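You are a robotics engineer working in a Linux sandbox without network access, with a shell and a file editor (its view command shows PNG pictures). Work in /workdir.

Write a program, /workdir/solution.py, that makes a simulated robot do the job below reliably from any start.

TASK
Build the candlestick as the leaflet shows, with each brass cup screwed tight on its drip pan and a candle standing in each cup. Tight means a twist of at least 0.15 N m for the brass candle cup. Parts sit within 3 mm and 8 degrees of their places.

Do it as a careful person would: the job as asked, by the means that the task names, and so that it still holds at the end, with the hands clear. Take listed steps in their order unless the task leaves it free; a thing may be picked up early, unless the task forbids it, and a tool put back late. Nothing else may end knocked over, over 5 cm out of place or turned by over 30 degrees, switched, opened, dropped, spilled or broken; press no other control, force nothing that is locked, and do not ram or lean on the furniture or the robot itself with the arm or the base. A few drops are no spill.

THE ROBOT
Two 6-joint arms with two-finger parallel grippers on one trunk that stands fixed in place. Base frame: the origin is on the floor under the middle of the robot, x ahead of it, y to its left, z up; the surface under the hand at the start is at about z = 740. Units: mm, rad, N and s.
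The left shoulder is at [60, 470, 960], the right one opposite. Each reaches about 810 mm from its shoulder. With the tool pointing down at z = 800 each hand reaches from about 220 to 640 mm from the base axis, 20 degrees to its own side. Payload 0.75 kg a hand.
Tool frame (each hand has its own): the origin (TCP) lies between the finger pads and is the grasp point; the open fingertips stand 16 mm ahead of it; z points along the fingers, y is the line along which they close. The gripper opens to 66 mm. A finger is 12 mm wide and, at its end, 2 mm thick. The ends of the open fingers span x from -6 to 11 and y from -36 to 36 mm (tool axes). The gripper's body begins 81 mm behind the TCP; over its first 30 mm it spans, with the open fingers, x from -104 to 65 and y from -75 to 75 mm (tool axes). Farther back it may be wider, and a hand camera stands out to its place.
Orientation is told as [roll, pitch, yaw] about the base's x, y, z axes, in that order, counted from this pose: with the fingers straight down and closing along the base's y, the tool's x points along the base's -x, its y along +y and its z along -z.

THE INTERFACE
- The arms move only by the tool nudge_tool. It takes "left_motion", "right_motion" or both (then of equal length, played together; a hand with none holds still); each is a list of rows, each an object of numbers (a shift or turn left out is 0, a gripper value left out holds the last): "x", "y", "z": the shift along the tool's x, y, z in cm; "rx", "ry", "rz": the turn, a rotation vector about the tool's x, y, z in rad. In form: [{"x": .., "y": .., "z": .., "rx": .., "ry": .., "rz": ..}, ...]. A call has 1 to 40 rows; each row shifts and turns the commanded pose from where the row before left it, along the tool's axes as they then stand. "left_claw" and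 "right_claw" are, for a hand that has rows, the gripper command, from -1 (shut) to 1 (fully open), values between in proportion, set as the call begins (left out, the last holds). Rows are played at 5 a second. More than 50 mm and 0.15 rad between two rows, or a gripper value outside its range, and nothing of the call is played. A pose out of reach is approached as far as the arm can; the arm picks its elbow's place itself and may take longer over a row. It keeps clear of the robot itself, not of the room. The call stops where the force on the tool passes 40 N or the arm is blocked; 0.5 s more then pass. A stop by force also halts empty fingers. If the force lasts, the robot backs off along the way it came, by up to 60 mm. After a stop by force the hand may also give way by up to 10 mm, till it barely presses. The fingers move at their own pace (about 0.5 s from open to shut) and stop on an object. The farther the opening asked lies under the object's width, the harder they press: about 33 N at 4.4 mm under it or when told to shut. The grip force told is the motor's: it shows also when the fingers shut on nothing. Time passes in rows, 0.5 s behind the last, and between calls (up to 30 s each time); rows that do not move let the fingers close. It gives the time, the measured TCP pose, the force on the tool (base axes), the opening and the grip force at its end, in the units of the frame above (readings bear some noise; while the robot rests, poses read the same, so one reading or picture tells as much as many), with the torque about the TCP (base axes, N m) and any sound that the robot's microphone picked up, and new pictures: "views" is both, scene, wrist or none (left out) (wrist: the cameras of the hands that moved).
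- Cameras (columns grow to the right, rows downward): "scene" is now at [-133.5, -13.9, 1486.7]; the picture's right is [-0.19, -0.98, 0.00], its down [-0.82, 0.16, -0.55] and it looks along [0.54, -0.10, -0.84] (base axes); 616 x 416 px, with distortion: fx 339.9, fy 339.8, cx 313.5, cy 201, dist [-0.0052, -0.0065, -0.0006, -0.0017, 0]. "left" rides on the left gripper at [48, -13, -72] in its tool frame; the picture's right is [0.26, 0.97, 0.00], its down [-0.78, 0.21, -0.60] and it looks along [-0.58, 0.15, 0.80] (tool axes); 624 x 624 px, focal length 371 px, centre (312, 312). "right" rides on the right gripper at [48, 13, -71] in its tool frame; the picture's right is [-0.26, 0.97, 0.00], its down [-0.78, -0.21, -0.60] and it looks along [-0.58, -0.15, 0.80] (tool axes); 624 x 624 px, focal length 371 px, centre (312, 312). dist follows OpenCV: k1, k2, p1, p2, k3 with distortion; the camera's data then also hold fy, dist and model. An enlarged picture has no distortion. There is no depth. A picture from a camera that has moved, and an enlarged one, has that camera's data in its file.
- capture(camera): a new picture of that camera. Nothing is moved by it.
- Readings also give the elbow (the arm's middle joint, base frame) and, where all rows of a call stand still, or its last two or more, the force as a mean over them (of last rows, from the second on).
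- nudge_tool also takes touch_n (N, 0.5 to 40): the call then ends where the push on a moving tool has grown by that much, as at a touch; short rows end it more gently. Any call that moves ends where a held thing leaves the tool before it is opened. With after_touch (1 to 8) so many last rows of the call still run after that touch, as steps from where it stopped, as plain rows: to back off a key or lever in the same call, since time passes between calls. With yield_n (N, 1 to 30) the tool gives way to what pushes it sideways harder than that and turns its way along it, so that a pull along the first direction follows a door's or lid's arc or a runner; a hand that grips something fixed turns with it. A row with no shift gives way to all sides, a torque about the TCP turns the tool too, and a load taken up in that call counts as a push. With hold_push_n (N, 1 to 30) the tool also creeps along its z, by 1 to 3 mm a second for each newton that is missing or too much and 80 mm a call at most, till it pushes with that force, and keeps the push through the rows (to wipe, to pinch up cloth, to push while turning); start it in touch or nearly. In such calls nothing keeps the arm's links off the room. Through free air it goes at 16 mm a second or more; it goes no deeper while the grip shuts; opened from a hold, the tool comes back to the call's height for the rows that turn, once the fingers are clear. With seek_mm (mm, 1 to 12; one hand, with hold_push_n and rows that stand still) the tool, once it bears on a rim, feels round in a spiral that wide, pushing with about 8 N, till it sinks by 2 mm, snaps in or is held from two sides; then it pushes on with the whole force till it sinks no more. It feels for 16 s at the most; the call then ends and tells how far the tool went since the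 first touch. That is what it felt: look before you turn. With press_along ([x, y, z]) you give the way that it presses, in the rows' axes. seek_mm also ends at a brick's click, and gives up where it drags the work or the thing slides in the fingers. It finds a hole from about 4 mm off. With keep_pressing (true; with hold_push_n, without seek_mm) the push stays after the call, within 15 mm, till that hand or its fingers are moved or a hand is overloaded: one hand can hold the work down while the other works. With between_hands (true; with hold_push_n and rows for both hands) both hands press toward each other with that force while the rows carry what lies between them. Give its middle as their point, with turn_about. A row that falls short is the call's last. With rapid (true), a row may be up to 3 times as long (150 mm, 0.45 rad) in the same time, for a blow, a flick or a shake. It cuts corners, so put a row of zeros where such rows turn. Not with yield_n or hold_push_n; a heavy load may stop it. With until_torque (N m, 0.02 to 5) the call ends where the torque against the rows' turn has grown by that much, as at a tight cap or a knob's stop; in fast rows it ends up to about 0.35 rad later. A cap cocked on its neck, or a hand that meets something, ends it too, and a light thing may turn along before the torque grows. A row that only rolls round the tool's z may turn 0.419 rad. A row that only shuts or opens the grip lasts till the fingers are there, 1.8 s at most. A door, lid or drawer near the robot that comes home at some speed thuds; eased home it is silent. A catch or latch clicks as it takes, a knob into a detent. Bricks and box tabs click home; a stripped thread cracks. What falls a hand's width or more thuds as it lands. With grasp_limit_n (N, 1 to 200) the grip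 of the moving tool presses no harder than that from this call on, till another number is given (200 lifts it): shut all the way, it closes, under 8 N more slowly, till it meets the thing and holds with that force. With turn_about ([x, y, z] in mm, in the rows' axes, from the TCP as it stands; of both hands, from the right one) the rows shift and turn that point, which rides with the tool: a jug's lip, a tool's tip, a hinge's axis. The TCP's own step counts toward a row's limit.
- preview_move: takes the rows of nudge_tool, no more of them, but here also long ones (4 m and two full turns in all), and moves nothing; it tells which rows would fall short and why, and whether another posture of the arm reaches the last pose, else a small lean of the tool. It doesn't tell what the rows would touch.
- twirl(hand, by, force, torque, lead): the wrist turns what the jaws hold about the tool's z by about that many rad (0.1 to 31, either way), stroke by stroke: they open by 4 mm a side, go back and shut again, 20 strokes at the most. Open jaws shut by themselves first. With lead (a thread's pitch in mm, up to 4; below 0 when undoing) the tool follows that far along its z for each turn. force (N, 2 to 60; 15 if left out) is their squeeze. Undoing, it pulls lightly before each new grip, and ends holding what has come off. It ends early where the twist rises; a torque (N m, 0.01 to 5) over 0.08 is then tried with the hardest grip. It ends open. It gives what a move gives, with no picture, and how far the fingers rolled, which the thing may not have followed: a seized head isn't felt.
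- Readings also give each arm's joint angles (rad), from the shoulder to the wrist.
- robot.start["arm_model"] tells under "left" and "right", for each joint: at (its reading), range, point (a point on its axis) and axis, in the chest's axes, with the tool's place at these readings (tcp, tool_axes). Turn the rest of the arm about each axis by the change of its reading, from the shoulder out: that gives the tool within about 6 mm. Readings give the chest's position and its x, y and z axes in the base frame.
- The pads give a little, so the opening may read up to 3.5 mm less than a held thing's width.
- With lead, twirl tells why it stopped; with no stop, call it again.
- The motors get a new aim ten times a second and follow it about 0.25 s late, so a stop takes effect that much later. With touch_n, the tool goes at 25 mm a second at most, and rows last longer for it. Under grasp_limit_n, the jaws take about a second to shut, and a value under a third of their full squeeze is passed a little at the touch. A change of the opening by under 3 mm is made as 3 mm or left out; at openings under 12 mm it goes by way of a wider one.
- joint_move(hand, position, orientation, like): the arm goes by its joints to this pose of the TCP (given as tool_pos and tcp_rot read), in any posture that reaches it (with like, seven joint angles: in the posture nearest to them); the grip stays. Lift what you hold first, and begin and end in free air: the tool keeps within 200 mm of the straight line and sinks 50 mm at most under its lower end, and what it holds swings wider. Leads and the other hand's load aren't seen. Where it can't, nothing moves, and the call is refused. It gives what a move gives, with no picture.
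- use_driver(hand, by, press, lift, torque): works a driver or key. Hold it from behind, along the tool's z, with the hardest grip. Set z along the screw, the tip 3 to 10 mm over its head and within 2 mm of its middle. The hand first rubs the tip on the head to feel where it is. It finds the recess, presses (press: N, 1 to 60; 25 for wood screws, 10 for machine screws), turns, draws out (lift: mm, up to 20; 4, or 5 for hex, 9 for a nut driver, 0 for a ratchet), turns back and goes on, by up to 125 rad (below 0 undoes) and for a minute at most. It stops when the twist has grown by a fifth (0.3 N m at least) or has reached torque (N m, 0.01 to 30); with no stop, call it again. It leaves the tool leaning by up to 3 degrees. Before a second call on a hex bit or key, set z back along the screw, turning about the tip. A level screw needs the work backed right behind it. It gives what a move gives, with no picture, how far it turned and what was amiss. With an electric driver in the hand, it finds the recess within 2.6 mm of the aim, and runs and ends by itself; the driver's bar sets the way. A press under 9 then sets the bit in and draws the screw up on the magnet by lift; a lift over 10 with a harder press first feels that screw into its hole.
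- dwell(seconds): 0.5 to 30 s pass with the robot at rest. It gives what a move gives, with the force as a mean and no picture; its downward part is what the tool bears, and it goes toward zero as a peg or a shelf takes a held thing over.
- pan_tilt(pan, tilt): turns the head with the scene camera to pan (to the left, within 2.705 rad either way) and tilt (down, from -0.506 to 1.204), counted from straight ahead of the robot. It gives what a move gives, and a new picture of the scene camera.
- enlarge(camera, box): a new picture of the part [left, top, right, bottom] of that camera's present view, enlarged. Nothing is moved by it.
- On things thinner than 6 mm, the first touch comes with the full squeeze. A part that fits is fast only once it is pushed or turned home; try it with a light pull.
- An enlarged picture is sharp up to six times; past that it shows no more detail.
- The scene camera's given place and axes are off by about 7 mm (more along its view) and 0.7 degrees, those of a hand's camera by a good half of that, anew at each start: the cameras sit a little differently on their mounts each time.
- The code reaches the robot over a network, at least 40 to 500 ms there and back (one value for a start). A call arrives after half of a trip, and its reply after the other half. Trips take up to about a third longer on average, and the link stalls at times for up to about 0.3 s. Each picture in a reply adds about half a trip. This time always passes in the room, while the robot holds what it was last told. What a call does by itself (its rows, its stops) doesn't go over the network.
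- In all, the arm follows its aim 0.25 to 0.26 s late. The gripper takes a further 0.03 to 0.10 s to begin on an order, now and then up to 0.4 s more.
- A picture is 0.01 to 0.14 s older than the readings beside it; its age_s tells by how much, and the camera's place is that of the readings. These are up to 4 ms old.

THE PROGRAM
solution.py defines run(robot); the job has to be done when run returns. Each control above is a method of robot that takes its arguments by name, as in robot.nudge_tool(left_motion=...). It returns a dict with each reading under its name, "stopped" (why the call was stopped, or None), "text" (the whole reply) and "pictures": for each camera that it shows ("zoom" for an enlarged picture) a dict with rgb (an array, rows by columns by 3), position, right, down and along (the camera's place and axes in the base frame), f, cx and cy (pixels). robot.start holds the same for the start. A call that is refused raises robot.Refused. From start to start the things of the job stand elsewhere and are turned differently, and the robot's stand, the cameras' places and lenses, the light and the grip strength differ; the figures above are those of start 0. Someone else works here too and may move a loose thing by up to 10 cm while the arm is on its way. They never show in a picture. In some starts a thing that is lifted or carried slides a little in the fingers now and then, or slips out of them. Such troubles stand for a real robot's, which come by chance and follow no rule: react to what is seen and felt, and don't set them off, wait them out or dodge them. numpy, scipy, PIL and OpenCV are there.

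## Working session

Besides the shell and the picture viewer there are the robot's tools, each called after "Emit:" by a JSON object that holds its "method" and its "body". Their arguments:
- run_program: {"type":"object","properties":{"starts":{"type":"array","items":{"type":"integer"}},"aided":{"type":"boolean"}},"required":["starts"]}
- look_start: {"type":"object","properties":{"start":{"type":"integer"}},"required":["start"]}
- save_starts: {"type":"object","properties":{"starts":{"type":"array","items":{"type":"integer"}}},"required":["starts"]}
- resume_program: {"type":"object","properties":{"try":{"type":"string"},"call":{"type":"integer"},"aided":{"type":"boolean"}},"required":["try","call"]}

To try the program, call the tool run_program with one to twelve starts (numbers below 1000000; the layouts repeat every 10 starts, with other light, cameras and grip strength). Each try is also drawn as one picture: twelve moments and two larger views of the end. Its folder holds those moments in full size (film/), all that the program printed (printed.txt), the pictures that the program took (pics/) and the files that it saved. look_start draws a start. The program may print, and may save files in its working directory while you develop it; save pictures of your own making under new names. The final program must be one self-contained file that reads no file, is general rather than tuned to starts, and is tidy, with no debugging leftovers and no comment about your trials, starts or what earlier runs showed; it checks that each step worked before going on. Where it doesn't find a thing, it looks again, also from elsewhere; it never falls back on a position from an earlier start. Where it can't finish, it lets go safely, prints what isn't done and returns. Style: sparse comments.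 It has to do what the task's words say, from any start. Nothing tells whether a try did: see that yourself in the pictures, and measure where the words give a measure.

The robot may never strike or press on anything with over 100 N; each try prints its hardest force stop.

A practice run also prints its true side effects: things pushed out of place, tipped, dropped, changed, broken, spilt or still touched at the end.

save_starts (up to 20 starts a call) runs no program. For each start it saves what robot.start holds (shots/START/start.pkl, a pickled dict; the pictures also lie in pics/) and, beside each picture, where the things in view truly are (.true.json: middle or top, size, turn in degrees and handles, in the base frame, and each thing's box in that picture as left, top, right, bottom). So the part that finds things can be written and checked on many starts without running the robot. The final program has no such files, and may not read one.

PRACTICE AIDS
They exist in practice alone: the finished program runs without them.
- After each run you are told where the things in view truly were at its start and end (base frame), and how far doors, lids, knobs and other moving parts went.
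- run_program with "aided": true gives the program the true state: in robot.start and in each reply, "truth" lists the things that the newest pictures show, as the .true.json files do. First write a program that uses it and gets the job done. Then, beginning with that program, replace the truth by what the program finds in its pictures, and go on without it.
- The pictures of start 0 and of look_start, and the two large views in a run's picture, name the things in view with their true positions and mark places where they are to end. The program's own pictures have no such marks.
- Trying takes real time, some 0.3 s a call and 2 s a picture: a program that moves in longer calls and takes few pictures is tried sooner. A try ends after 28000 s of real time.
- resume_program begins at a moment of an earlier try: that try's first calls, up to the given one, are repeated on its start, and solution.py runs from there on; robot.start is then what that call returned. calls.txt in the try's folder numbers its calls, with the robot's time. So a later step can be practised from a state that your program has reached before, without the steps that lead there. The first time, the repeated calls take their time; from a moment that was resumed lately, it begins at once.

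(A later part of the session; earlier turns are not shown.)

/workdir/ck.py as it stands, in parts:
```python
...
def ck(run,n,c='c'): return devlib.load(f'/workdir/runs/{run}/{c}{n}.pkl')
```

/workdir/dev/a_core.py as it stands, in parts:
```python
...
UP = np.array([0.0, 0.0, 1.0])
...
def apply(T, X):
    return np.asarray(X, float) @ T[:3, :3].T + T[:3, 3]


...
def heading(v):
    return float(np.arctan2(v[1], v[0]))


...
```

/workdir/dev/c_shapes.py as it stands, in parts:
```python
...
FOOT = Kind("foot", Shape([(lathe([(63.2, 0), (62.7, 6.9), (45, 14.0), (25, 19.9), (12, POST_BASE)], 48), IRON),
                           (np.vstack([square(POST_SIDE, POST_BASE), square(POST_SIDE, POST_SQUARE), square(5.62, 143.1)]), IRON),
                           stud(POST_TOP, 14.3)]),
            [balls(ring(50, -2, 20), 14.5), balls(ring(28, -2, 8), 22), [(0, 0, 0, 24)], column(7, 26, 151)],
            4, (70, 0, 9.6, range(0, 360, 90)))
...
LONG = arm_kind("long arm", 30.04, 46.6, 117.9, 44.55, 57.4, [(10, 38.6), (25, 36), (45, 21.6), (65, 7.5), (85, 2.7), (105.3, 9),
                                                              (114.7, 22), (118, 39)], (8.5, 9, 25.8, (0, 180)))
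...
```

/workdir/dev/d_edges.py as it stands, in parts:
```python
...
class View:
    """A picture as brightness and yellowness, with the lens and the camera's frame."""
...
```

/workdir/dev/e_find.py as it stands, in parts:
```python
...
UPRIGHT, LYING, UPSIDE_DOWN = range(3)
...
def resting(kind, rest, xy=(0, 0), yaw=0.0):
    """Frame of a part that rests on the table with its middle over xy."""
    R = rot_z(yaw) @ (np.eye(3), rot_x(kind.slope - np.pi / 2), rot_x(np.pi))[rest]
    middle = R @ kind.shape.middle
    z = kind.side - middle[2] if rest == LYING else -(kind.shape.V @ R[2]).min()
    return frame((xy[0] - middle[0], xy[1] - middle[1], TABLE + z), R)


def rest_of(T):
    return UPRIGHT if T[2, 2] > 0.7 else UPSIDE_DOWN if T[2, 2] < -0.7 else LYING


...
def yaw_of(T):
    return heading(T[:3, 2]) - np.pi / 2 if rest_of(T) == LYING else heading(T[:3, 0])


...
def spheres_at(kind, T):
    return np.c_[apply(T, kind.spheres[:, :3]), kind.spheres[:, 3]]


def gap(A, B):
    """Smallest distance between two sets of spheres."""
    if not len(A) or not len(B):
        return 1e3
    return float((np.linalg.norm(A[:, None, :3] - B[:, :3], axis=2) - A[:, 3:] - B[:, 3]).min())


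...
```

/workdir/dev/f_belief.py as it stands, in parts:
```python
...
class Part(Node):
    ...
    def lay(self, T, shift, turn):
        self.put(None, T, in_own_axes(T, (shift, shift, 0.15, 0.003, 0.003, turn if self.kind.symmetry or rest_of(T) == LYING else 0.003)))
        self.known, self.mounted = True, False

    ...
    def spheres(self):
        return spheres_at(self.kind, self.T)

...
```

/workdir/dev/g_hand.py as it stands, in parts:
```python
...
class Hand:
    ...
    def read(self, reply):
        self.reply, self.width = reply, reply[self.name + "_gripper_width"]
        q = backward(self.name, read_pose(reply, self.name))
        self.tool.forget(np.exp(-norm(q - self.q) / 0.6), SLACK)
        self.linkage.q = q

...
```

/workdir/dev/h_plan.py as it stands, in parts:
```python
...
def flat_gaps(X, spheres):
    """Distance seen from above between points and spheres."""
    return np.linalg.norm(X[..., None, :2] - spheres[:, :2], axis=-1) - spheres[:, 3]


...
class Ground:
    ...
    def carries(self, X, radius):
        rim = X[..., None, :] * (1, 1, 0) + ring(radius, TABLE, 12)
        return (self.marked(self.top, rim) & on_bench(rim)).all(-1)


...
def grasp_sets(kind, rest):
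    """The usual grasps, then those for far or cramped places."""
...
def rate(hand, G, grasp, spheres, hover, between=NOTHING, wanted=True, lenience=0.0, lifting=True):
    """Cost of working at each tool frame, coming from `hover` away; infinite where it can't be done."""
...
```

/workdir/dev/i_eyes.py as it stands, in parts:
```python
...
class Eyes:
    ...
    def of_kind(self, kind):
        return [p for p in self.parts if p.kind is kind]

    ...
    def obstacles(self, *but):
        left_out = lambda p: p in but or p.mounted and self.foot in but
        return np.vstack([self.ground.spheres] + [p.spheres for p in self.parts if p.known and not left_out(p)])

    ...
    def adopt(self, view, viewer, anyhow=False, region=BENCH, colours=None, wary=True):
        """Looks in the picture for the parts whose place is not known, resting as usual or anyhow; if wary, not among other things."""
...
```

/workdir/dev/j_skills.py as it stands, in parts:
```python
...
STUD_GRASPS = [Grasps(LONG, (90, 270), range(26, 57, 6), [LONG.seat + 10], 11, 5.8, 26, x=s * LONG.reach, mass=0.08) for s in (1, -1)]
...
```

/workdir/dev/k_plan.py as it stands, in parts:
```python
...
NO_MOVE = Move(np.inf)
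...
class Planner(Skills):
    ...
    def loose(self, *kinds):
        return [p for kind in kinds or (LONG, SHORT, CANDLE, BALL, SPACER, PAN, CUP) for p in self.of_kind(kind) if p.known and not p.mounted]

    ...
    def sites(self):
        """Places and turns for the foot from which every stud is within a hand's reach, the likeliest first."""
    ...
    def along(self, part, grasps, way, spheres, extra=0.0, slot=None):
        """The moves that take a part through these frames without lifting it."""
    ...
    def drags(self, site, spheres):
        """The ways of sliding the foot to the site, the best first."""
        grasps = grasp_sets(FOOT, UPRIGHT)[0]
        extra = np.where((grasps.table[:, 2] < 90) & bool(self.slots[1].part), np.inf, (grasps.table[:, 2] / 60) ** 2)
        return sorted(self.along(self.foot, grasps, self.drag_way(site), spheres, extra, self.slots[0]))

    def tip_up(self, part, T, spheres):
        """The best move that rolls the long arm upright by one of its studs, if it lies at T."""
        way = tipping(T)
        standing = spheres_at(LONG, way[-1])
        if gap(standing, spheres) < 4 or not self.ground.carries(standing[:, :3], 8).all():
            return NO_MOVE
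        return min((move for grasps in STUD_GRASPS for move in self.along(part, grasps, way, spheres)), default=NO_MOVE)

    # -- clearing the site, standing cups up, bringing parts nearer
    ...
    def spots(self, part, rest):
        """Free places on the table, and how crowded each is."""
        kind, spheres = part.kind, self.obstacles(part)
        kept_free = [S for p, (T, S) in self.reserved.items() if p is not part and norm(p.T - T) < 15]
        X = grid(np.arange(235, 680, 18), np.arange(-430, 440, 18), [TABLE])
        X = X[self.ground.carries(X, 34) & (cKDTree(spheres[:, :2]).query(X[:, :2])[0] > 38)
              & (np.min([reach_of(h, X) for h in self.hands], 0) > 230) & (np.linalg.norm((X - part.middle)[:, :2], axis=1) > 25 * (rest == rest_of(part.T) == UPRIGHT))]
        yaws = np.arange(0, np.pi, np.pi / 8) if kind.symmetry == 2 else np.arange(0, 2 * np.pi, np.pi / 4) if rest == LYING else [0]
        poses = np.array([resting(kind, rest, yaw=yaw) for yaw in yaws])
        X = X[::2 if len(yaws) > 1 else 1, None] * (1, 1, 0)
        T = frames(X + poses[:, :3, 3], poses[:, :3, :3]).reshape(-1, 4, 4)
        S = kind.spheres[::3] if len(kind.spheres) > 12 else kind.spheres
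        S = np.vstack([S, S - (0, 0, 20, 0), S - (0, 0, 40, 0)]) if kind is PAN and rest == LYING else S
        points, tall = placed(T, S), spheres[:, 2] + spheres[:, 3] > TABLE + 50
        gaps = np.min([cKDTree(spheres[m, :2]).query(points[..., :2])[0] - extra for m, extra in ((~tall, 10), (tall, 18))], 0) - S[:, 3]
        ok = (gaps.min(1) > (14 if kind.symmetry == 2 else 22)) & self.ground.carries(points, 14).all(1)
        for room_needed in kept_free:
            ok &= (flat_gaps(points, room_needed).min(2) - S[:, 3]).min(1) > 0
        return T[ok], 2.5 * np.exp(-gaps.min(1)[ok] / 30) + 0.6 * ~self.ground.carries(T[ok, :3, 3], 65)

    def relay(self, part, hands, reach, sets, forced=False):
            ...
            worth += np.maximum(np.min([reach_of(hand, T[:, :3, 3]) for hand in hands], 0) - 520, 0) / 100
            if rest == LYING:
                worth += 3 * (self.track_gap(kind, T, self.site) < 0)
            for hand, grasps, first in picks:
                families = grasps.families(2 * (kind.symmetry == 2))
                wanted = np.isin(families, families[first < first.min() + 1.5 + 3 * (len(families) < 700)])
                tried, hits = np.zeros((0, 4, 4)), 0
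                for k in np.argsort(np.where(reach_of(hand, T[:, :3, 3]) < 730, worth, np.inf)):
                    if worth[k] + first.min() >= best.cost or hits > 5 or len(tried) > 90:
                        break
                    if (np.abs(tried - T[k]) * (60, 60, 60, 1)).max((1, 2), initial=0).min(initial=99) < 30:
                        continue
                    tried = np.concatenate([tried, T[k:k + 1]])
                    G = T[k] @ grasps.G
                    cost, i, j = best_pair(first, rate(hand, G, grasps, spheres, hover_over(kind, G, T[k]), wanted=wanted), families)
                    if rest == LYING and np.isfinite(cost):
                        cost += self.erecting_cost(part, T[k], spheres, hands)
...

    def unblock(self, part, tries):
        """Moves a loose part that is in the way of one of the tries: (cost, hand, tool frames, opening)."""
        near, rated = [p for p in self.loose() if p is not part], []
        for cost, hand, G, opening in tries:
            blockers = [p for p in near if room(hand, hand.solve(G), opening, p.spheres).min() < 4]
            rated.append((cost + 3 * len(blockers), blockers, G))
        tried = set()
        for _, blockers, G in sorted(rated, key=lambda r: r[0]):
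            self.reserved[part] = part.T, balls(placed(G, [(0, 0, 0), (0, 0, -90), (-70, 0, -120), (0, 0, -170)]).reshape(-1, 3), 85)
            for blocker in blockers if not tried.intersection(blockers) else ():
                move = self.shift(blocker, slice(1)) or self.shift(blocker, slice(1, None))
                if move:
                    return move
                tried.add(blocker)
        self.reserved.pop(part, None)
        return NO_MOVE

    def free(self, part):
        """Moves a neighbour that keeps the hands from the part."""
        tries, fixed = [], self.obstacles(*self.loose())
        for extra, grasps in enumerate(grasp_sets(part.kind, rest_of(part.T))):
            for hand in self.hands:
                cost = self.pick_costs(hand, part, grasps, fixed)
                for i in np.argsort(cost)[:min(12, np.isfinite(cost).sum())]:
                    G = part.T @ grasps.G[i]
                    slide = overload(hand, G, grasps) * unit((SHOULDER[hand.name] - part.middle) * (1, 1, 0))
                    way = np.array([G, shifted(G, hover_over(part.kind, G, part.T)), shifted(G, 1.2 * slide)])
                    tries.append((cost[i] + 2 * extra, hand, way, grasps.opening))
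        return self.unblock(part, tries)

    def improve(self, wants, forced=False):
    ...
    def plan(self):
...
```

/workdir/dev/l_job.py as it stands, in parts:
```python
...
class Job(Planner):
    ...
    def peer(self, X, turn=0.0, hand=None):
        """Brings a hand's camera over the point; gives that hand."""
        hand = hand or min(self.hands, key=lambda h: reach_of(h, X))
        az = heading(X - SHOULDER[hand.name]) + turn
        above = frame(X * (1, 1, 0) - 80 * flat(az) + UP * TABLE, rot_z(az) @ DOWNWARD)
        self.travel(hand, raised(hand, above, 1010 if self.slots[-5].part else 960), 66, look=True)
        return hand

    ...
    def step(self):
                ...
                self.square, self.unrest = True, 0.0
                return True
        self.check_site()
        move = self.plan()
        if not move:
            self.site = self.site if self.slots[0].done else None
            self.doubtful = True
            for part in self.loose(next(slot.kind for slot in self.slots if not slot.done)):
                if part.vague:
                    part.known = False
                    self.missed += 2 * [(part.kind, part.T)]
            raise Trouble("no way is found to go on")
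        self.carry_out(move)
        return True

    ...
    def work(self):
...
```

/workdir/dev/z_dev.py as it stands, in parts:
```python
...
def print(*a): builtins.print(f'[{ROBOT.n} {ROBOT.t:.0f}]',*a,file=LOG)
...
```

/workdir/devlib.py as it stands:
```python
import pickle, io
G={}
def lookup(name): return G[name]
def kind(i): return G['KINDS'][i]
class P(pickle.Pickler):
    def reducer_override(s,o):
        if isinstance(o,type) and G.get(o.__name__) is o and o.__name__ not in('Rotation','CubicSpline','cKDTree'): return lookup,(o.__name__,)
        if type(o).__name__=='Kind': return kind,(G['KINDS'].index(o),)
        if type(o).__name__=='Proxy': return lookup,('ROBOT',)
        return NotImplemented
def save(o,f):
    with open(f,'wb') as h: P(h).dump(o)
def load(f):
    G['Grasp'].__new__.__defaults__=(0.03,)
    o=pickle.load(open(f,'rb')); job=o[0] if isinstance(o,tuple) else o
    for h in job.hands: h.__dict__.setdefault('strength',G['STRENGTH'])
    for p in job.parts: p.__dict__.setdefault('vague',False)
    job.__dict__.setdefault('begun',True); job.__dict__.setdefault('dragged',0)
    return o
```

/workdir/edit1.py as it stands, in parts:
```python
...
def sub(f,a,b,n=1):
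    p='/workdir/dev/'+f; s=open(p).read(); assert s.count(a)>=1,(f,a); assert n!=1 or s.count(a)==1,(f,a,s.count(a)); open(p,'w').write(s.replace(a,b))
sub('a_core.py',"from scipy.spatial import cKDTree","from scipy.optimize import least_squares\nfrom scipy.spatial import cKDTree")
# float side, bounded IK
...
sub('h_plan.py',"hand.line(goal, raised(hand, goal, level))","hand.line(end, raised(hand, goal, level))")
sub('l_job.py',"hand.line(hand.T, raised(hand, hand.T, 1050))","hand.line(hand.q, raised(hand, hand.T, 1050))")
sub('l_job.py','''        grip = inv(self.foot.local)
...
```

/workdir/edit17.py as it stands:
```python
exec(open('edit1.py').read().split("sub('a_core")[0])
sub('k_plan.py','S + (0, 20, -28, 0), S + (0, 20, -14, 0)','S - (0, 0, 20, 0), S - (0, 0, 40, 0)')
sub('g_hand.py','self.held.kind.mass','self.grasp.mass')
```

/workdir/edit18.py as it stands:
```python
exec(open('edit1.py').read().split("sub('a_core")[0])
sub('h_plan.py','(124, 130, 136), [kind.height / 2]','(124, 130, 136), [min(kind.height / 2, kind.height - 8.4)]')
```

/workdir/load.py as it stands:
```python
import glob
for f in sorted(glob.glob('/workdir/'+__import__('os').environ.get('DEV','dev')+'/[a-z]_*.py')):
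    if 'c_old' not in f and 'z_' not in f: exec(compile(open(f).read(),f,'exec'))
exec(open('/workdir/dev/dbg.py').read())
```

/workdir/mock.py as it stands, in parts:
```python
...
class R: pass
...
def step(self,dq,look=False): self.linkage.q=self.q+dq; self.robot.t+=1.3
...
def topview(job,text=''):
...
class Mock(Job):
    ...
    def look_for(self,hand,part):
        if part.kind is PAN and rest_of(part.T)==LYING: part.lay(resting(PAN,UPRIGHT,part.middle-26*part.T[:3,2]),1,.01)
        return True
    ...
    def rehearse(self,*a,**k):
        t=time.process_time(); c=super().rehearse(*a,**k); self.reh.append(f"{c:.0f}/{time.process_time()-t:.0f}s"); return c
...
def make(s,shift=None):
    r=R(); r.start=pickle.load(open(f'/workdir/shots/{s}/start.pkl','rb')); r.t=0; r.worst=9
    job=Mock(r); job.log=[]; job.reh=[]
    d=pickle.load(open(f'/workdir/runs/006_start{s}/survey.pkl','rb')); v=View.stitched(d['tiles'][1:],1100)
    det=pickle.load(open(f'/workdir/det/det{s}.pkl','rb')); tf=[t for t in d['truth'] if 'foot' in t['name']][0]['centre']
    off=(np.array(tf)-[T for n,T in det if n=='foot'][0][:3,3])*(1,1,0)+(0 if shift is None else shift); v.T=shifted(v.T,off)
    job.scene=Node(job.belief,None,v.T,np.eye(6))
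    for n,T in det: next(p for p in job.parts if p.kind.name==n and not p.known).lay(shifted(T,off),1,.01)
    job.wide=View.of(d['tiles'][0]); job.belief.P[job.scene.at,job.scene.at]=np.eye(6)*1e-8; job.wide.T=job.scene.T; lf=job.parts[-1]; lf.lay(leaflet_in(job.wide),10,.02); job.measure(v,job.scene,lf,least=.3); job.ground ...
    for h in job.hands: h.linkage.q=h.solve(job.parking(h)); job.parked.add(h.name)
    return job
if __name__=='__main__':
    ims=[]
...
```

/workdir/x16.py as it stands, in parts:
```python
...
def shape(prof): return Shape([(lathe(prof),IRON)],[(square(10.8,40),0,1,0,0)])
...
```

```bash
cd /workdir && sed -n 60,238p dev/e_find.py; awk -F'[][ ]' '$2>=300 && $2<=400' runs/039_start207/log.txt | grep -av "grip" | cut -c1-170 | grep -aE "FIT|offset|Trying|PICK|SITE|seated"
```

```text
            use = grey & (np.abs(level - base) < band)
            A = terms[use]
            base = terms @ np.linalg.solve(A.T @ A + np.diag([1e-6, 1, 1, 3, 3, 3]), A.T @ level[use])
        self.light = light / cv2.resize(np.exp(base).astype(np.float32), (view.w, view.h))
        yellow, red = yellow - np.median(tint[use]), red - np.median(flush[use])
        self.yellow = np.clip((yellow - 0.16) / 0.2, 0, 1)
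        self.dark = np.clip((0.72 - self.light) / 0.25, 0, 1) * (1 - self.yellow)
        size = int(22 * view.f / max(view.T[2, 3] - TABLE, 150) * max(-view.T[2, 2], 0.5)) // 2 * 2 + 1
        self.filled = cv2.morphologyEx(self.dark, cv2.MORPH_CLOSE, np.ones((size, size), np.uint8))
        self.coloured = (yellow > 0.2) | (np.abs(red) > 0.13)
        self.bare = ~self.coloured & (self.light > 0.62) & (self.light < 1.24)

    def of(self, kind):
        return self.filled if kind is PAN else self.dark if kind.shape.stuff == IRON else self.yellow


def yaws_of(kind, rest):
    period = 2 * np.pi if rest == LYING else np.pi if kind.symmetry == 2 else 0
    steps = period * max(kind.shape.radius, 22) / 11
    return np.linspace(0, period, int(steps) + 1, endpoint=False)


def proposals(view, colour, kind, rests, taken, region):
    """Places where the part's silhouette fits the colour map: (score, frame), best first."""
    height = view.T[2, 3] - TABLE
    cell, scale = max(0.15 * height, 25.0, 0.35 * kind.shape.radius), min(1.0, 0.55 * height / view.f, 14 * height / view.f / kind.shape.radius ** 0.75)
    small = cv2.resize(colour * (1 - 0.6 * taken), None, fx=scale, fy=scale, interpolation=cv2.INTER_AREA)
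    pad = 200
    small = cv2.copyMakeBorder(small, pad, pad, pad, pad, cv2.BORDER_CONSTANT)
    to_small = lambda X: (view.project(X) + 0.5) * scale - 0.5
    camera, found = inv(view.T), []
    for x in np.arange(region[0][0], region[1][0], cell) + cell / 2:
        for y in np.arange(region[0][1], region[1][1], cell) + cell / 2:
            for rest in rests:
                middle = apply(resting(kind, rest, (x, y)), kind.shape.middle)
                depth = apply(camera, middle)[2]
                if depth < 60 or not view.inside(view.project(middle), -20):
                    continue
                at = to_small(middle)
                reach = np.ceil(np.abs(to_small(middle + square(cell + 8, 0)) - at).max(0)).astype(int)
                half = int(1.25 * kind.shape.radius * view.f * scale / depth) + 4
                corner = np.round(at).astype(int) - half
                low, high = corner - reach + pad, corner + reach + 2 * half + 1 + pad
                window = small[max(low[1], 0):high[1], max(low[0], 0):high[0]]
                if window.shape != tuple(high - low)[::-1] or window.sum() < 25:
                    continue
                for yaw in yaws_of(kind, rest):
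                    T = resting(kind, rest, (x, y), yaw)
                    mask = view.silhouette([(kind.shape, camera @ T)], scale, corner, (2 * half + 1,) * 2)
                    if window.sum() < 0.4 * mask.sum():
                        break
                    rim = cv2.dilate(mask, np.ones((5, 5), np.uint8)) - mask
                    score = cv2.matchTemplate(window, np.float32(mask / mask.sum() - rim / rim.sum()), cv2.TM_CCORR)
                    for j, i in np.argwhere((score > 0.2) & (score == cv2.dilate(score, np.ones((7, 7), np.uint8)))):
                        X = view.on_plane((at + (i, j) - reach + 0.5) / scale - 0.5, middle[2])
                        if np.abs(X - middle).max() < cell / 2 + 6:
                            found.append((float(score[j, i]), shifted(T, X - middle)))
    kept = []
    for score, T in sorted(found, key=lambda f: -f[0]):
        near = [K for _, K in kept if norm(apply(K, kind.shape.middle) - apply(T, kind.shape.middle)) < 14]
        if len(near) < 4 and not any(np.trace(K[:3, :3].T @ T[:3, :3]) > 2.97 for K in near):
            kept.append((score, T))
    return kept


def overlapping(view, shape, T, bodies):
    """Those of the bodies (in the camera's frame) that may touch the shape's outline in the picture."""
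    P = apply(T, shape.middle)
    kept = []
    for other, F in bodies:
        Q = apply(F, other.middle)
        apart = np.arccos(np.clip(unit(P) @ unit(Q), -1, 1))
        if apart < 1.15 * (shape.radius / norm(P) + other.radius / norm(Q)) + 0.08 or other.stuff == BLACK:
            kept.append((other, F))
    return kept


def spheres_at(kind, T):
    return np.c_[apply(T, kind.spheres[:, :3]), kind.spheres[:, 3]]


def gap(A, B):
    """Smallest distance between two sets of spheres."""
    if not len(A) or not len(B):
        return 1e3
    return float((np.linalg.norm(A[:, None, :3] - B[:, :3], axis=2) - A[:, 3:] - B[:, 3]).min())


class Sighting:
    """A proposal fitted to the edges; merit weighs edges met and colour covered."""

    def __init__(self, view, colours, kind, T, bodies):
        camera = inv(view.T)
        hiding = overlapping(view, kind.shape, camera @ T, bodies)
        lying, scale = rest_of(T) == LYING, view.f / norm(apply(camera, T[:3, 3]))
        lean = 0.12 if lying and kind is CUP and scale > 1.6 else 0.03 if lying and kind.slope else 0.012
        sight = np.r_[T[:3, :3].T @ (T[:3, 3] - view.T[:3, 3]) * 0.02, 0, 0, 0]
        prior = np.linalg.inv(in_own_axes(T, (5, 5, 1.5, lean, lean, 0.25 if kind.symmetry or lying else 0.01)) + np.outer(sight, sight))
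        spins = np.arange(4) * np.pi / 8 if kind.symmetry == 4 and not lying else (0,)
        reach = max(4.0, 6 * scale)
        fitted = lambda F, search, reaches: fit_edges(view, [(kind.shape, np.eye(4))], F, prior, hiding, search, reaches)
        fits = [fitted(camera @ T @ frame(R=rot_z(spin)), 1.4 * reach * (kind.shape.stuff == IRON), (reach, 0.7 * reach, 3, 2, 2)) for spin in spins]
        for _ in range(2 * (scale > 1.6)):
            best = max(fits, key=lambda f: f.share)
            middle = apply(best.T, kind.shape.middle)
            if 0.2 < best.share < 0.85:
                fits += [fitted(shifted(best.T, -nearer * unit(middle)), 6, (4, 3, 2)) for nearer in (-3, 3, 6)]
        self.kind, self.fit = kind, max(fits, key=lambda f: f.share)
        T = view.T @ self.fit.T
        rest = rest_of(T)
        middle = apply(resting(kind, rest), kind.shape.middle)
        xy = view.on_plane(view.project(apply(T, kind.shape.middle)), middle[2])
        self.T, self.evidence = resting(kind, rest, xy, yaw_of(T)), self.fit.count - self.fit.points / 3
        line = Outline(view, [(kind.shape, self.fit.T)] + hiding, 1, 3)
        shown = (line.owner[line.label] == 0) & (line.label >= 0)
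        if kind.shape.stuff == IRON:
            shown &= colours.yellow < 0.9
        self.fill = float(colours.of(kind)[shown].mean()) if shown.any() else 0.0
        self.seen = shown.sum() / max(view.silhouette([(kind.shape, self.fit.T)]).sum(), 1)
        self.merit = self.fit.share * min(1.0, self.fill / 0.7) * min(1.0, self.seen / 0.7) ** 0.5 * (0.85 if rest == UPSIDE_DOWN else 1)
        hole = np.hypot(*line.X[:, :2].T) < 5
        if kind is PAN and hole.any():
            self.merit *= min(1.0, find_edges(view, line, 2)[1][hole].mean() / 0.6)


def leaflet_in(view):
    """The leaflet's frame, from the upper corners of the brightest sheet before the wall."""
    light = view.layers[..., 0]
    band = np.round(view.project(grid([850], range(-250, 250, 5), range(830, 920, 10))))
    paper = np.uint8(light > 0.88 * np.percentile(view.sample(band)[:, 0], 85))
    labels = cv2.connectedComponents(cv2.morphologyEx(paper, cv2.MORPH_CLOSE, np.ones((7, 7), np.uint8)))[1]
    met = view.sample(band, np.float32(labels)).astype(int)
    uv = cv2.findNonZero(np.uint8(labels == np.bincount(met[met > 0]).argmax()))[:, 0]
    left, right = view.on_plane(uv[(uv @ [[1, -1], [1, 1]]).argmin(0)], TABLE + LEAFLET.height)
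    R = rot_z(heading(left - right) - np.pi / 2)
    return frame((left + right) / 2 - R @ LEAFLET.shape.middle * 2, R)


def post_turn(view, T, hiding):
    """By how much the foot at T (in the camera) has to turn for the lit and the shaded face of its post to lie as seen."""
    eye, across = inv(T)[:3, 3] * (1, 1, 0), np.arange(-9, 9.01, 0.2)
    uv = view.pixel(apply(T, across[:, None, None] * np.cross(UP, unit(eye)) + np.arange(40, 135, 2.0)[:, None] * UP))
    free = (view.inside(uv) & (view.sample(uv, view.silhouette(hiding)) == 0)).all(0)
    if free.sum() < 15 or norm(eye) < 40:
        return None
    profile = np.log(view.sample(uv[:, free])[..., 0] + 10).mean(1)
    slope = np.gradient(profile)
    a, b = np.argmin(slope * (np.abs(across + 5.8) < 2)), np.argmax(slope * (np.abs(across - 5.8) < 2))
    if b - a < 35:
        return None
    faces, n = profile[a + 4:b - 3], np.arange(1, b - a - 7)
    k = np.argmax(np.cumsum(faces - faces.mean())[:-1] ** 2 / n / n[::-1])
    turn = np.arctan2(k + 4.5, b - a - k - 4.5)
    sharp = abs(faces[min(k + 3, len(faces) - 1)] - faces[max(k - 2, 0)]) > 0.09
    fits = abs(across[b] - across[a] - POST_SIDE * (np.cos(turn) + np.sin(turn))) < 1.7
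    return wrap(heading(eye) + turn, np.pi / 2) if sharp and fits else None


def detect(view, wanted, known, hiding=(), region=BENCH, colours=None, barred=lambda X: False):
    """Finds the wanted parts {kind: (how many, rests)} beside the known ones [(kind, frame)]."""
    colours = colours or Colours(view)
    camera, known, found = inv(view.T), list(known), []
    bodies = lambda: [(kind.shape, camera @ T) for kind, T in known] + list(hiding)
    missing = lambda kind: wanted[kind][0] - sum(s.kind is kind for s in found)
    free = lambda kind, T: not barred(apply(T, kind.shape.middle)) and all(gap(spheres_at(kind, T), spheres_at(*k)) > -7 for k in known)
    for least in (0.72, 0.5):
        taken, sightings = view.silhouette(bodies()).astype(np.float32), []
        for kind, (_, rests) in wanted.items():
            if missing(kind):
                places = [T for _, T in proposals(view, colours.of(kind), kind, rests, taken, region) if free(kind, T)]
                tries = (missing(kind) + 7) * min(4, sum(len(yaws_of(kind, rest)) for rest in rests))
                sightings += [Sighting(view, colours, kind, T, bodies()) for T in places[:tries]]
        for s in sorted(sightings, key=lambda s: -s.merit):
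            if s.merit > least and missing(s.kind) and free(s.kind, s.T):
                rivals = [r for r in sightings if r.kind is s.kind and r.merit > 0.7 * s.merit and gap(*[spheres_at(s.kind, o.T) for o in (r, s)]) < -15]
                s = max([s] + [r for r in rivals if rest_of(r.T) != rest_of(s.T) and free(r.kind, r.T)], key=lambda r: r.evidence)
                found.append(s)
                known.append((s.kind, s.T))
    return found
[303 676]   offset [  0.   -0.4 151.8]
[303 676]   offset [ -0.1  -0.9 151.8]
[322 701]   offset [ -0.5  -0.4 116.1]
[326 708]   offset [ -0.6   0.8 152.4]
[326 708]   offset [ -0.9   0.7 152.3]
[342 729]   offset [ -0.3  -0.2 116.1]
[346 736]   offset [ -0.5   0.5 150.3]
[346 736]   offset [ -0.9   0.3 150.4]
[363 759]   offset [ -0.5  -0.1 116.5]
[364 760] Trying again: the ball would not go on.
[379 790] PICK right cup rest 0 [ 342.5 -142.7  757.2] open 43.5 tilt 0 q [ 0.9 -0.8  1.5 -0.1  0.9  0.8]
[398 828] PICK left foot rest 0 [330.1   0.7 818.7] open 35.6 tilt 36 q [-0.8 -0.6  1.2 -0.8  1.   1.8]
```

```bash
cd /workdir && cp -r dev dev_bak10 && cat > edit19.py <<'EOF'
exec(open('edit1.py').read().split("sub('a_core")[0])
sub('k_plan.py',"yaws = np.arange(0, np.pi, np.pi / 8) if kind.symmetry == 2 else np.arange(0, 2 * np.pi, np.pi / 4) if rest == LYING else [0]",
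 "yaws = np.arange(0, 2 * np.pi if rest == LYING else np.pi * (kind.symmetry == 2) + 1e-9, np.pi / 8 if kind.symmetry == 2 else np.pi / 4)[:8 if rest != LYING else None]")
EOF
cat > edit19.py <<'EOF'
exec(open('edit1.py').read().split("sub('a_core")[0])
sub('k_plan.py',"        yaws = np.arange(0, np.pi, np.pi / 8) if kind.symmetry == 2 else np.arange(0, 2 * np.pi, np.pi / 4) if rest == LYING else [0]\n",
 "        yaws = np.arange(8 + 8 * (rest == LYING)) * np.pi / 8 if kind.symmetry == 2 else np.arange(1 + 7 * (rest == LYING)) * np.pi / 4\n")
sub('k_plan.py',"hits > 5 or len(tried) > 90:","hits > 5 or len(tried) > (400 if kind is LONG and rest == LYING else 90):")
sub('k_plan.py','''    def unblock(self, part, tries):
        """Moves a loose part that is in the way of one of the tries: (cost, hand, tool frames, opening)."""''',
'''    def unblock(self, part, tries, deeper=True):
        """Moves a loose part that is in the way of one of the tries (cost, hand, tool frames, opening), or one that hems such a part in."""''')
sub('k_plan.py','''        self.reserved.pop(part, None)
        return NO_MOVE

    def free(self, part):''','''        self.reserved.pop(part, None)
        return min((self.free(blocker, False) for blocker in near if blocker in tried and deeper and self.unrest), default=NO_MOVE)

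    def free(self, part, deeper=True):''')
sub('k_plan.py',"        return self.unblock(part, tries)\n","        return self.unblock(part, tries, deeper)\n")
sub('k_plan.py','''        return min((move for grasps in STUD_GRASPS for move in self.along(part, grasps, way, spheres)), default=NO_MOVE)
''','''        usual = grasp_sets(LONG, UPRIGHT)[0]
        taking = min([8] + [rate(hand, way[-1] @ usual.G, usual, spheres, 50 * UP, lifting=False).min() for hand in self.hands])
        return min((move for grasps in STUD_GRASPS for move in self.along(part, grasps, way, spheres, taking)), default=NO_MOVE)
''')
sub('l_job.py','''                if part.vague:
                    part.known = False
                    self.missed += 2 * [(part.kind, part.T)]
''','''                if part.vague and not self.look_for(self.peer(part.middle), part):
                    self.missed += 2 * [(part.kind, part.T)]
''')
sub('e_find.py',"    free = lambda kind, T: not barred(apply(T, kind.shape.middle)) and all(gap(spheres_at(kind, T), spheres_at(*k)) > -7 for k in known)\n",
"""    overlap = lambda kind, T, other: 20 if other is FOOT and kind.symmetry == 2 and rest_of(T) == LYING else 7
    free = lambda kind, T: not barred(apply(T, kind.shape.middle)) and all(
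        gap(spheres_at(kind, T), spheres_at(*k)) > -overlap(kind, T, k[0]) for k in known)
""")
EOF
python3 edit19.py && python3 build.py STEPS=200 VERBOSE=0 KEEP=0 TRUTH=1 && cat > t62.py <<'EOF'
exec(open('mock.py').read().split("if __name__")[0])
import devlib; devlib.G=globals(); ROBOT=R(); ROBOT.t=0; ROBOT.worst=9
for a in sys.argv[1:]:
    run,n=a.split(':'); job=devlib.load(f'/workdir/runs/039_start{run}/c{n}.pkl'); job.__class__=Mock; job.log=[]; job.reh=[]; job.doubtful=False
    job.robot=ROBOT
    for h in job.hands: h.robot=ROBOT
    p=job.of_kind(LONG)[0]; p.known=True; t0=time.time(); res='OK'; job.recover=lambda h:None
    for i in range(14):
        try: job.step()
        except Trouble as e: job.log.append('['+str(e)[:12]+']'); job.unrest+=1; job.doubtful=False
        if p.mounted: break
    print(a,p.mounted,f'cpu {time.time()-t0:.0f}',' '.join(job.log),flush=True)
EOF
cat > t63.py <<'EOF'
exec(open('ck.py').read())
import time
for run,c,s in (('039_start202',447,454),('039_start210',246,253)):
    job=ck(run,c); rgb,f,cc,T=pickle.load(open(f'runs/{run}/s{s}.pkl','rb')); v=View(rgb,f,*cc,T); t=time.time()
    job.adopt(v,job.scene,True); p=job.of_kind(LONG)[0]; print(run,p.known,p.middle,rest_of(p.T),np.degrees(yaw_of(p.T)),round(time.time()-t))
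    if p.known:
        m=job.plan(); print(m.cost,m.part and m.part.kind.name,m.dragging)
EOF
export OMP_NUM_THREADS=1; (timeout 250 python3 t62.py 200:283 200:274 208:432 206:258 > a.txt 2>&1 & timeout 250 python3 t63.py > b.txt 2>&1; wait); cut -c1-260 a.txt b.txt
```

```text
2824 lines
200:283 True cpu 1 r:can(0>0) r:cup!(6>6) r:lon(10>10)*
200:274 True cpu 1 r:lon~(50>32) [no way is fo] r:can(0>0) r:cup!(6>6) r:lon(10>10)*
208:432 True cpu 0 r:lon~(10>10) r:lon~(26>56) r:lon(36>36)*
206:258 True cpu 0 l:lon!(0>0) l:lon(10>10)*
039_start202 True [ 347.48 -141.37  752.46] 1 61.768459581082034 6
13.711684502292528 long arm False
039_start210 False [328.74 -50.13 800.61] 0 76.22944706289026 12
```

```bash
cd /workdir; echo ----; cat scr.py | cut -c1-260; echo ----; grep -a "PICK.*pan rest [12]" runs/039_start2*/log.txt | cut -c1-110; grep -a "INJECTED.*pan" runs/039_start2*/log.txt | grep -aoE "\], [0-9]+, " | sort | uniq -c
```

```text
----
import re,sys
for run in sys.argv[1:]:
    L=open(f'runs/{run}/log.txt').read().split('\n'); cur=None
    for l in L:
        if 'SCREW' in l: cur=[l.split()[0][1:]]
        m=re.search(r'roll (-?[\d.]+) -> (-?[\d.]+) M (-?[\d.]+) ?(.*)',l)
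        if m and cur is not None:
            cur.append('|' if float(m[1])<0 else ('' if float(m[1])==.12 else 'F')+'%.2f:%d'%(float(m[2]),100*float(m[3]))+('s' if m[4] else ''))
        if 'seated' in l and cur:
            s=' '.join(cur).split('|'); print(run[-2:],cur[0],len(s)-1,'|'.join(s[-2:])[-175:]); cur=None
----
     25 ], 0, 
```

```bash
cd /workdir && cat > mock3.py <<'EOF'
exec(open('mock.py').read().split("if __name__")[0])
DET=[pickle.load(open(f'/workdir/det/det{s}.pkl','rb')) for s in range(10)]
POOL={}
for det in DET:
    for n,T in det: POOL.setdefault(n,[]).append(T)
class M3(Mock):
    def search(s): s.doubtful=False
    def recover(s,h): pass
def scatter(job,rng):
    parts=[job.foot]+job.of_kind(LONG)+[p for p in job.parts if p.kind.grip and p.kind not in(FOOT,LONG)]
    for attempt in range(50):
        for p in parts: p.known=False
        for p in parts:
            for t in range(300):
                S=POOL[p.kind.name][rng.integers(len(POOL[p.kind.name]))]; rest=rest_of(S)
                sd={FOOT:(15,30),LONG:(15,30)}.get(p.kind,(28,32))
                xy=apply(S,p.kind.shape.middle)[:2]+rng.normal(0,sd)
                allm=np.array([apply(Q,p.kind.shape.middle)[:2] for Q in POOL[p.kind.name]])
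                if (xy<allm.min(0)-12).any() or (xy>allm.max(0)+12).any(): continue
                yaw=yaw_of(S)+rng.normal(0,.15) if p.kind is LONG else rng.uniform(0,2*np.pi)
                T=resting(p.kind,rest,xy,yaw); sp=spheres_at(p.kind,T); ob=job.obstacles(p)
                if (flat_gaps(sp[:,:3],ob).min(1)-sp[:,3]).min()>GAP and job.ground.carries(sp[:,:3],8).all(): p.lay(T,1,.01); p.known=True; break
            else: break
        else: return
    raise SystemExit('no layout')
GAP=float(os.environ.get('GAP',14))
def build(s):
    rng=np.random.default_rng(s); job=make(s%10); job.__class__=M3; scatter(job,rng)
    for h in job.hands: h.linkage.bias=rng.normal(0,1,9)*[.018,.004,.006,.05,.025,.045,4,4,2]
    return job
if __name__=='__main__':
  if sys.argv[1]=='gaps':
    for s in range(10):
        job=make(s); print(s,np.sort([(flat_gaps(p.spheres[:,:3],job.obstacles(p)).min(1)-p.spheres[:,3]).min() for p in job.parts if p.kind.grip]).round()[:14])
  else:
    for a in sys.argv[1:]:
        s=int(a); job=build(s); t0=time.time(); first=topview(job,a); notes=[]; print_=print
        print=lambda *x:notes.append(str(x[0])[14:34]+f'@{len(job.log)}')
        try: job.work(); res='OK' if all(k.done for k in job.slots) else 'LOOP'
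        except Trouble as e: res='FAIL'
        print=print_
        print(s,res,len(job.log),'site',job.site[:2,3].round() if job.site is not None else None,f'cpu {time.time()-t0:.0f} sim {job.robot.t:.0f} lee {job.robot.worst:.2f} !{sum("!" in l for l in job.log)}',len(notes),notes[:2],flush=True)
        if res!='OK': cv2.imwrite(f'g{s}.png',np.hstack([first,topview(job)])); print('    ',' '.join(job.log[-8:]),' '.join(r.split('/')[0].replace('inf','-') for r in job.reh[:30]),flush=True)
EOF
python3 mock3.py gaps
```

```text
0 [13. 20. 33. 35. 35. 40. 40. 41. 45. 45. 46. 46. 50. 50.]
1 [22. 22. 22. 22. 22. 22. 23. 24. 28. 28. 29. 30. 30. 31.]
2 [15. 21. 21. 21. 24. 24. 25. 25. 26. 28. 28. 29. 29. 33.]
3 [ 7. 28. 28. 28. 30. 38. 38. 39. 39. 40. 40. 44. 44. 47.]
4 [-2.  6. 19. 23. 23. 23. 24. 24. 33. 33. 35. 38. 38. 38.]
5 [14. 14. 15. 20. 27. 27. 33. 34. 35. 35. 35. 36. 36. 38.]
6 [23. 24. 24. 26. 26. 27. 28. 28. 29. 31. 37. 39. 40. 40.]
7 [22. 22. 23. 28. 29. 29. 29. 30. 32. 33. 34. 36. 37. 37.]
8 [ 2.  3. 24. 24. 31. 31. 32. 32. 34. 34. 34. 34. 38. 46.]
9 [19. 21. 24. 24. 25. 27. 28. 29. 35. 35. 38. 40. 43. 46.]
```

```bash
cd /workdir && export OMP_NUM_THREADS=1 OPENBLAS_NUM_THREADS=1 GAP=20; (timeout 540 python3 mock3.py $(seq 100 2 130) > a.txt 2>&1 & timeout 540 python3 mock3.py $(seq 101 2 131) > b.txt 2>&1; wait); cut -c1-250 a.txt b.txt
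```

```text
100 OK 30 site [315. -25.] cpu 15 sim 1622 lee -0.05 !1 0 []
102 OK 30 site [315.  50.] cpu 19 sim 1625 lee 0.03 !1 0 []
104 OK 32 site [330.  50.] cpu 44 sim 1729 lee -0.09 !0 0 []
106 OK 31 site [315.  25.] cpu 69 sim 1649 lee 0.04 !1 0 []
108 OK 31 site [360. -50.] cpu 37 sim 1668 lee 0.00 !2 0 []
101 OK 32 site [345.  -0.] cpu 15 sim 1655 lee 0.08 !0 0 []
103 OK 32 site [360.  25.] cpu 15 sim 1671 lee 0.07 !0 0 []
105 OK 32 site [345.  -0.] cpu 21 sim 1672 lee -0.06 !1 0 []
107 OK 32 site [375. -50.] cpu 20 sim 1719 lee 0.03 !0 0 []
109 OK 32 site [330. -50.] cpu 57 sim 1663 lee 0.06 !1 0 []
111 OK 31 site [360.  -0.] cpu 28 sim 1649 lee -0.05 !0 0 []
113 OK 31 site [360.  -0.] cpu 61 sim 1621 lee 0.02 !1 0 []
115 OK 33 site [330.   0.] cpu 23 sim 1760 lee 0.04 !0 0 []
117 OK 34 site [315.  -0.] cpu 36 sim 1769 lee 0.05 !2 0 []
119 OK 30 site [345.   0.] cpu 23 sim 1607 lee -0.09 !0 0 []
121 OK 29 site [315.   0.] cpu 22 sim 1610 lee 0.02 !0 0 []
123 OK 32 site [360. -50.] cpu 60 sim 1701 lee 0.03 !0 0 []
125 OK 30 site [330. -25.] cpu 73 sim 1653 lee 0.01 !0 0 []
127 OK 32 site [315.   0.] cpu 25 sim 1699 lee 0.07 !1 0 []
```

```bash
cd /workdir && cat > t64.py <<'EOF'
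__name__='x'
exec(open('mock3.py').read())
job=build(int(sys.argv[1])); cv2.imwrite(f'g{sys.argv[1]}.png',topview(job)); t0=time.time()
S=job.sites(); print('sites',len(S),time.time()-t0,flush=True)
_plan=M3.plan
def plan(s):
    m=_plan(s); s.tr.append((m.part.kind.name[:3]+('*' if m.slot else '')) if m else 'NONE:'+next(k for k in s.slots if not k.done).kind.name); return m
M3.plan=plan
for site in S[:24]:
    if time.time()-t0>50: break
    if not job.drags(site,job.obstacles(job.foot,*job.loose())): print(site[:2,3],'no drag'); continue
    job.tr=[]; c=job.rehearse(site); print(site[:2,3],round(np.degrees(heading(site[:3,0]))),round(c,0),job.reh[-1],len(job.tr),' '.join(job.tr[-9:]),flush=True)
EOF
export OMP_NUM_THREADS=1 GAP=20; (timeout 80 python3 t64.py 110 > a.txt 2>&1 & timeout 80 python3 t64.py 129 > b.txt 2>&1; wait); cut -c1-200 a.txt b.txt | head -50; python3 -c "
import cv2,numpy as np
cv2.imwrite('m.png',np.hstack([cv2.imread('g110.png'),cv2.imread('g129.png')]))"
```

```text
sites 46 4.820706844329834
[315. -75.] 121 inf inf/3s 33 cup* cup* cup* cup* can* can* can* can* NONE:candle
[330. -25.] -104 inf inf/2s 31 cup* cup* cup* cup* can* can* can* can* NONE:candle
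[345.   0.] 151 inf inf/3s 32 cup* cup* cup* cup* can* can* can* can* NONE:candle
[315.   0.] 121 inf inf/3s 31 cup* cup* cup* cup* can* can* can* can* NONE:candle
[360. -50.] 166 inf inf/3s 31 cup* cup* cup* cup* can* can* can* can* NONE:candle
[ 330. -100.] 91 inf inf/3s 33 cup* cup* cup* cup* can* can* can* can* NONE:candle
[ 315. -100.] -119 inf inf/3s 31 cup* cup* cup* cup* can* can* can* can* NONE:candle
[ 360. -100.] -179 inf inf/3s 33 cup* cup* cup* cup* can* can* can* can* NONE:candle
[330. -25.] -134 inf inf/3s 31 cup* cup* cup* cup* can* can* can* can* NONE:candle
[375. -25.] -119 inf inf/3s 31 cup* cup* cup* cup* can* can* can* can* NONE:candle
[ 345. -100.] 151 inf inf/3s 33 cup* cup* cup* cup* can* can* can* can* NONE:candle
[375. -75.] 91 inf inf/3s 33 cup* cup* cup* cup* can* can* can* can* NONE:candle
[360. -75.] -119 inf inf/3s 32 cup* cup* cup* cup* can* can* can* can* NONE:candle
[330.  25.] 91 inf inf/3s 33 cup* cup* cup* cup* can* can* can* can* NONE:candle
[ 315. -125.] 121 inf inf/3s 32 cup* cup* cup* cup* can* can* can* can* NONE:candle
[315.  50.] 121 inf inf/3s 34 cup* cup* cup* cup* can* can* can* can* NONE:candle
sites 34 4.577223777770996
[330.   0.] -129 233.0 233/4s 36 cup* cup* cup* cup* can* can* can* can* can*
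[345.   0.] -39 249.0 249/4s 37 cup* cup* cup* cup* can* can* can* can* can*
[360. -50.] -24 242.0 242/3s 35 cup* cup* cup* cup* can* can* can* can* can*
[330. -75.] -54 324.0 324/4s 42 cup* cup* cup* cup* can* can* can* can* can*
[330. -50.] -129 247.0 247/4s 36 cup* cup* cup* cup* can* can* can* can* can*
[ 330. -100.] -129 251.0 251/3s 36 cup* cup* cup* cup* can* can* can* can* can*
[375. -50.] -129 276.0 276/4s 38 cup* cup* cup* cup* can* can* can* can* can*
[330. -25.] -99 260.0 260/4s 37 cup* cup* cup* cup* can* can* can* can* can*
[ 360. -100.] -24 223.0 223/3s 34 cup* cup* cup* cup* can* can* can* can* can*
[ 345. -100.] -99 255.0 255/3s 37 cup* cup* cup* cup* can* can* can* can* can*
[330.  50.] -99 245.0 245/3s 35 cup* cup* cup* cup* can* can* can* can* can*
[330.   0.] -69 269.0 269/3s 38 cup* cup* cup* cup* can* can* can* can* can*
[330.  50.] -54 238.0 238/3s 35 cup* cup* cup* cup* can* can* can* can* can*
```

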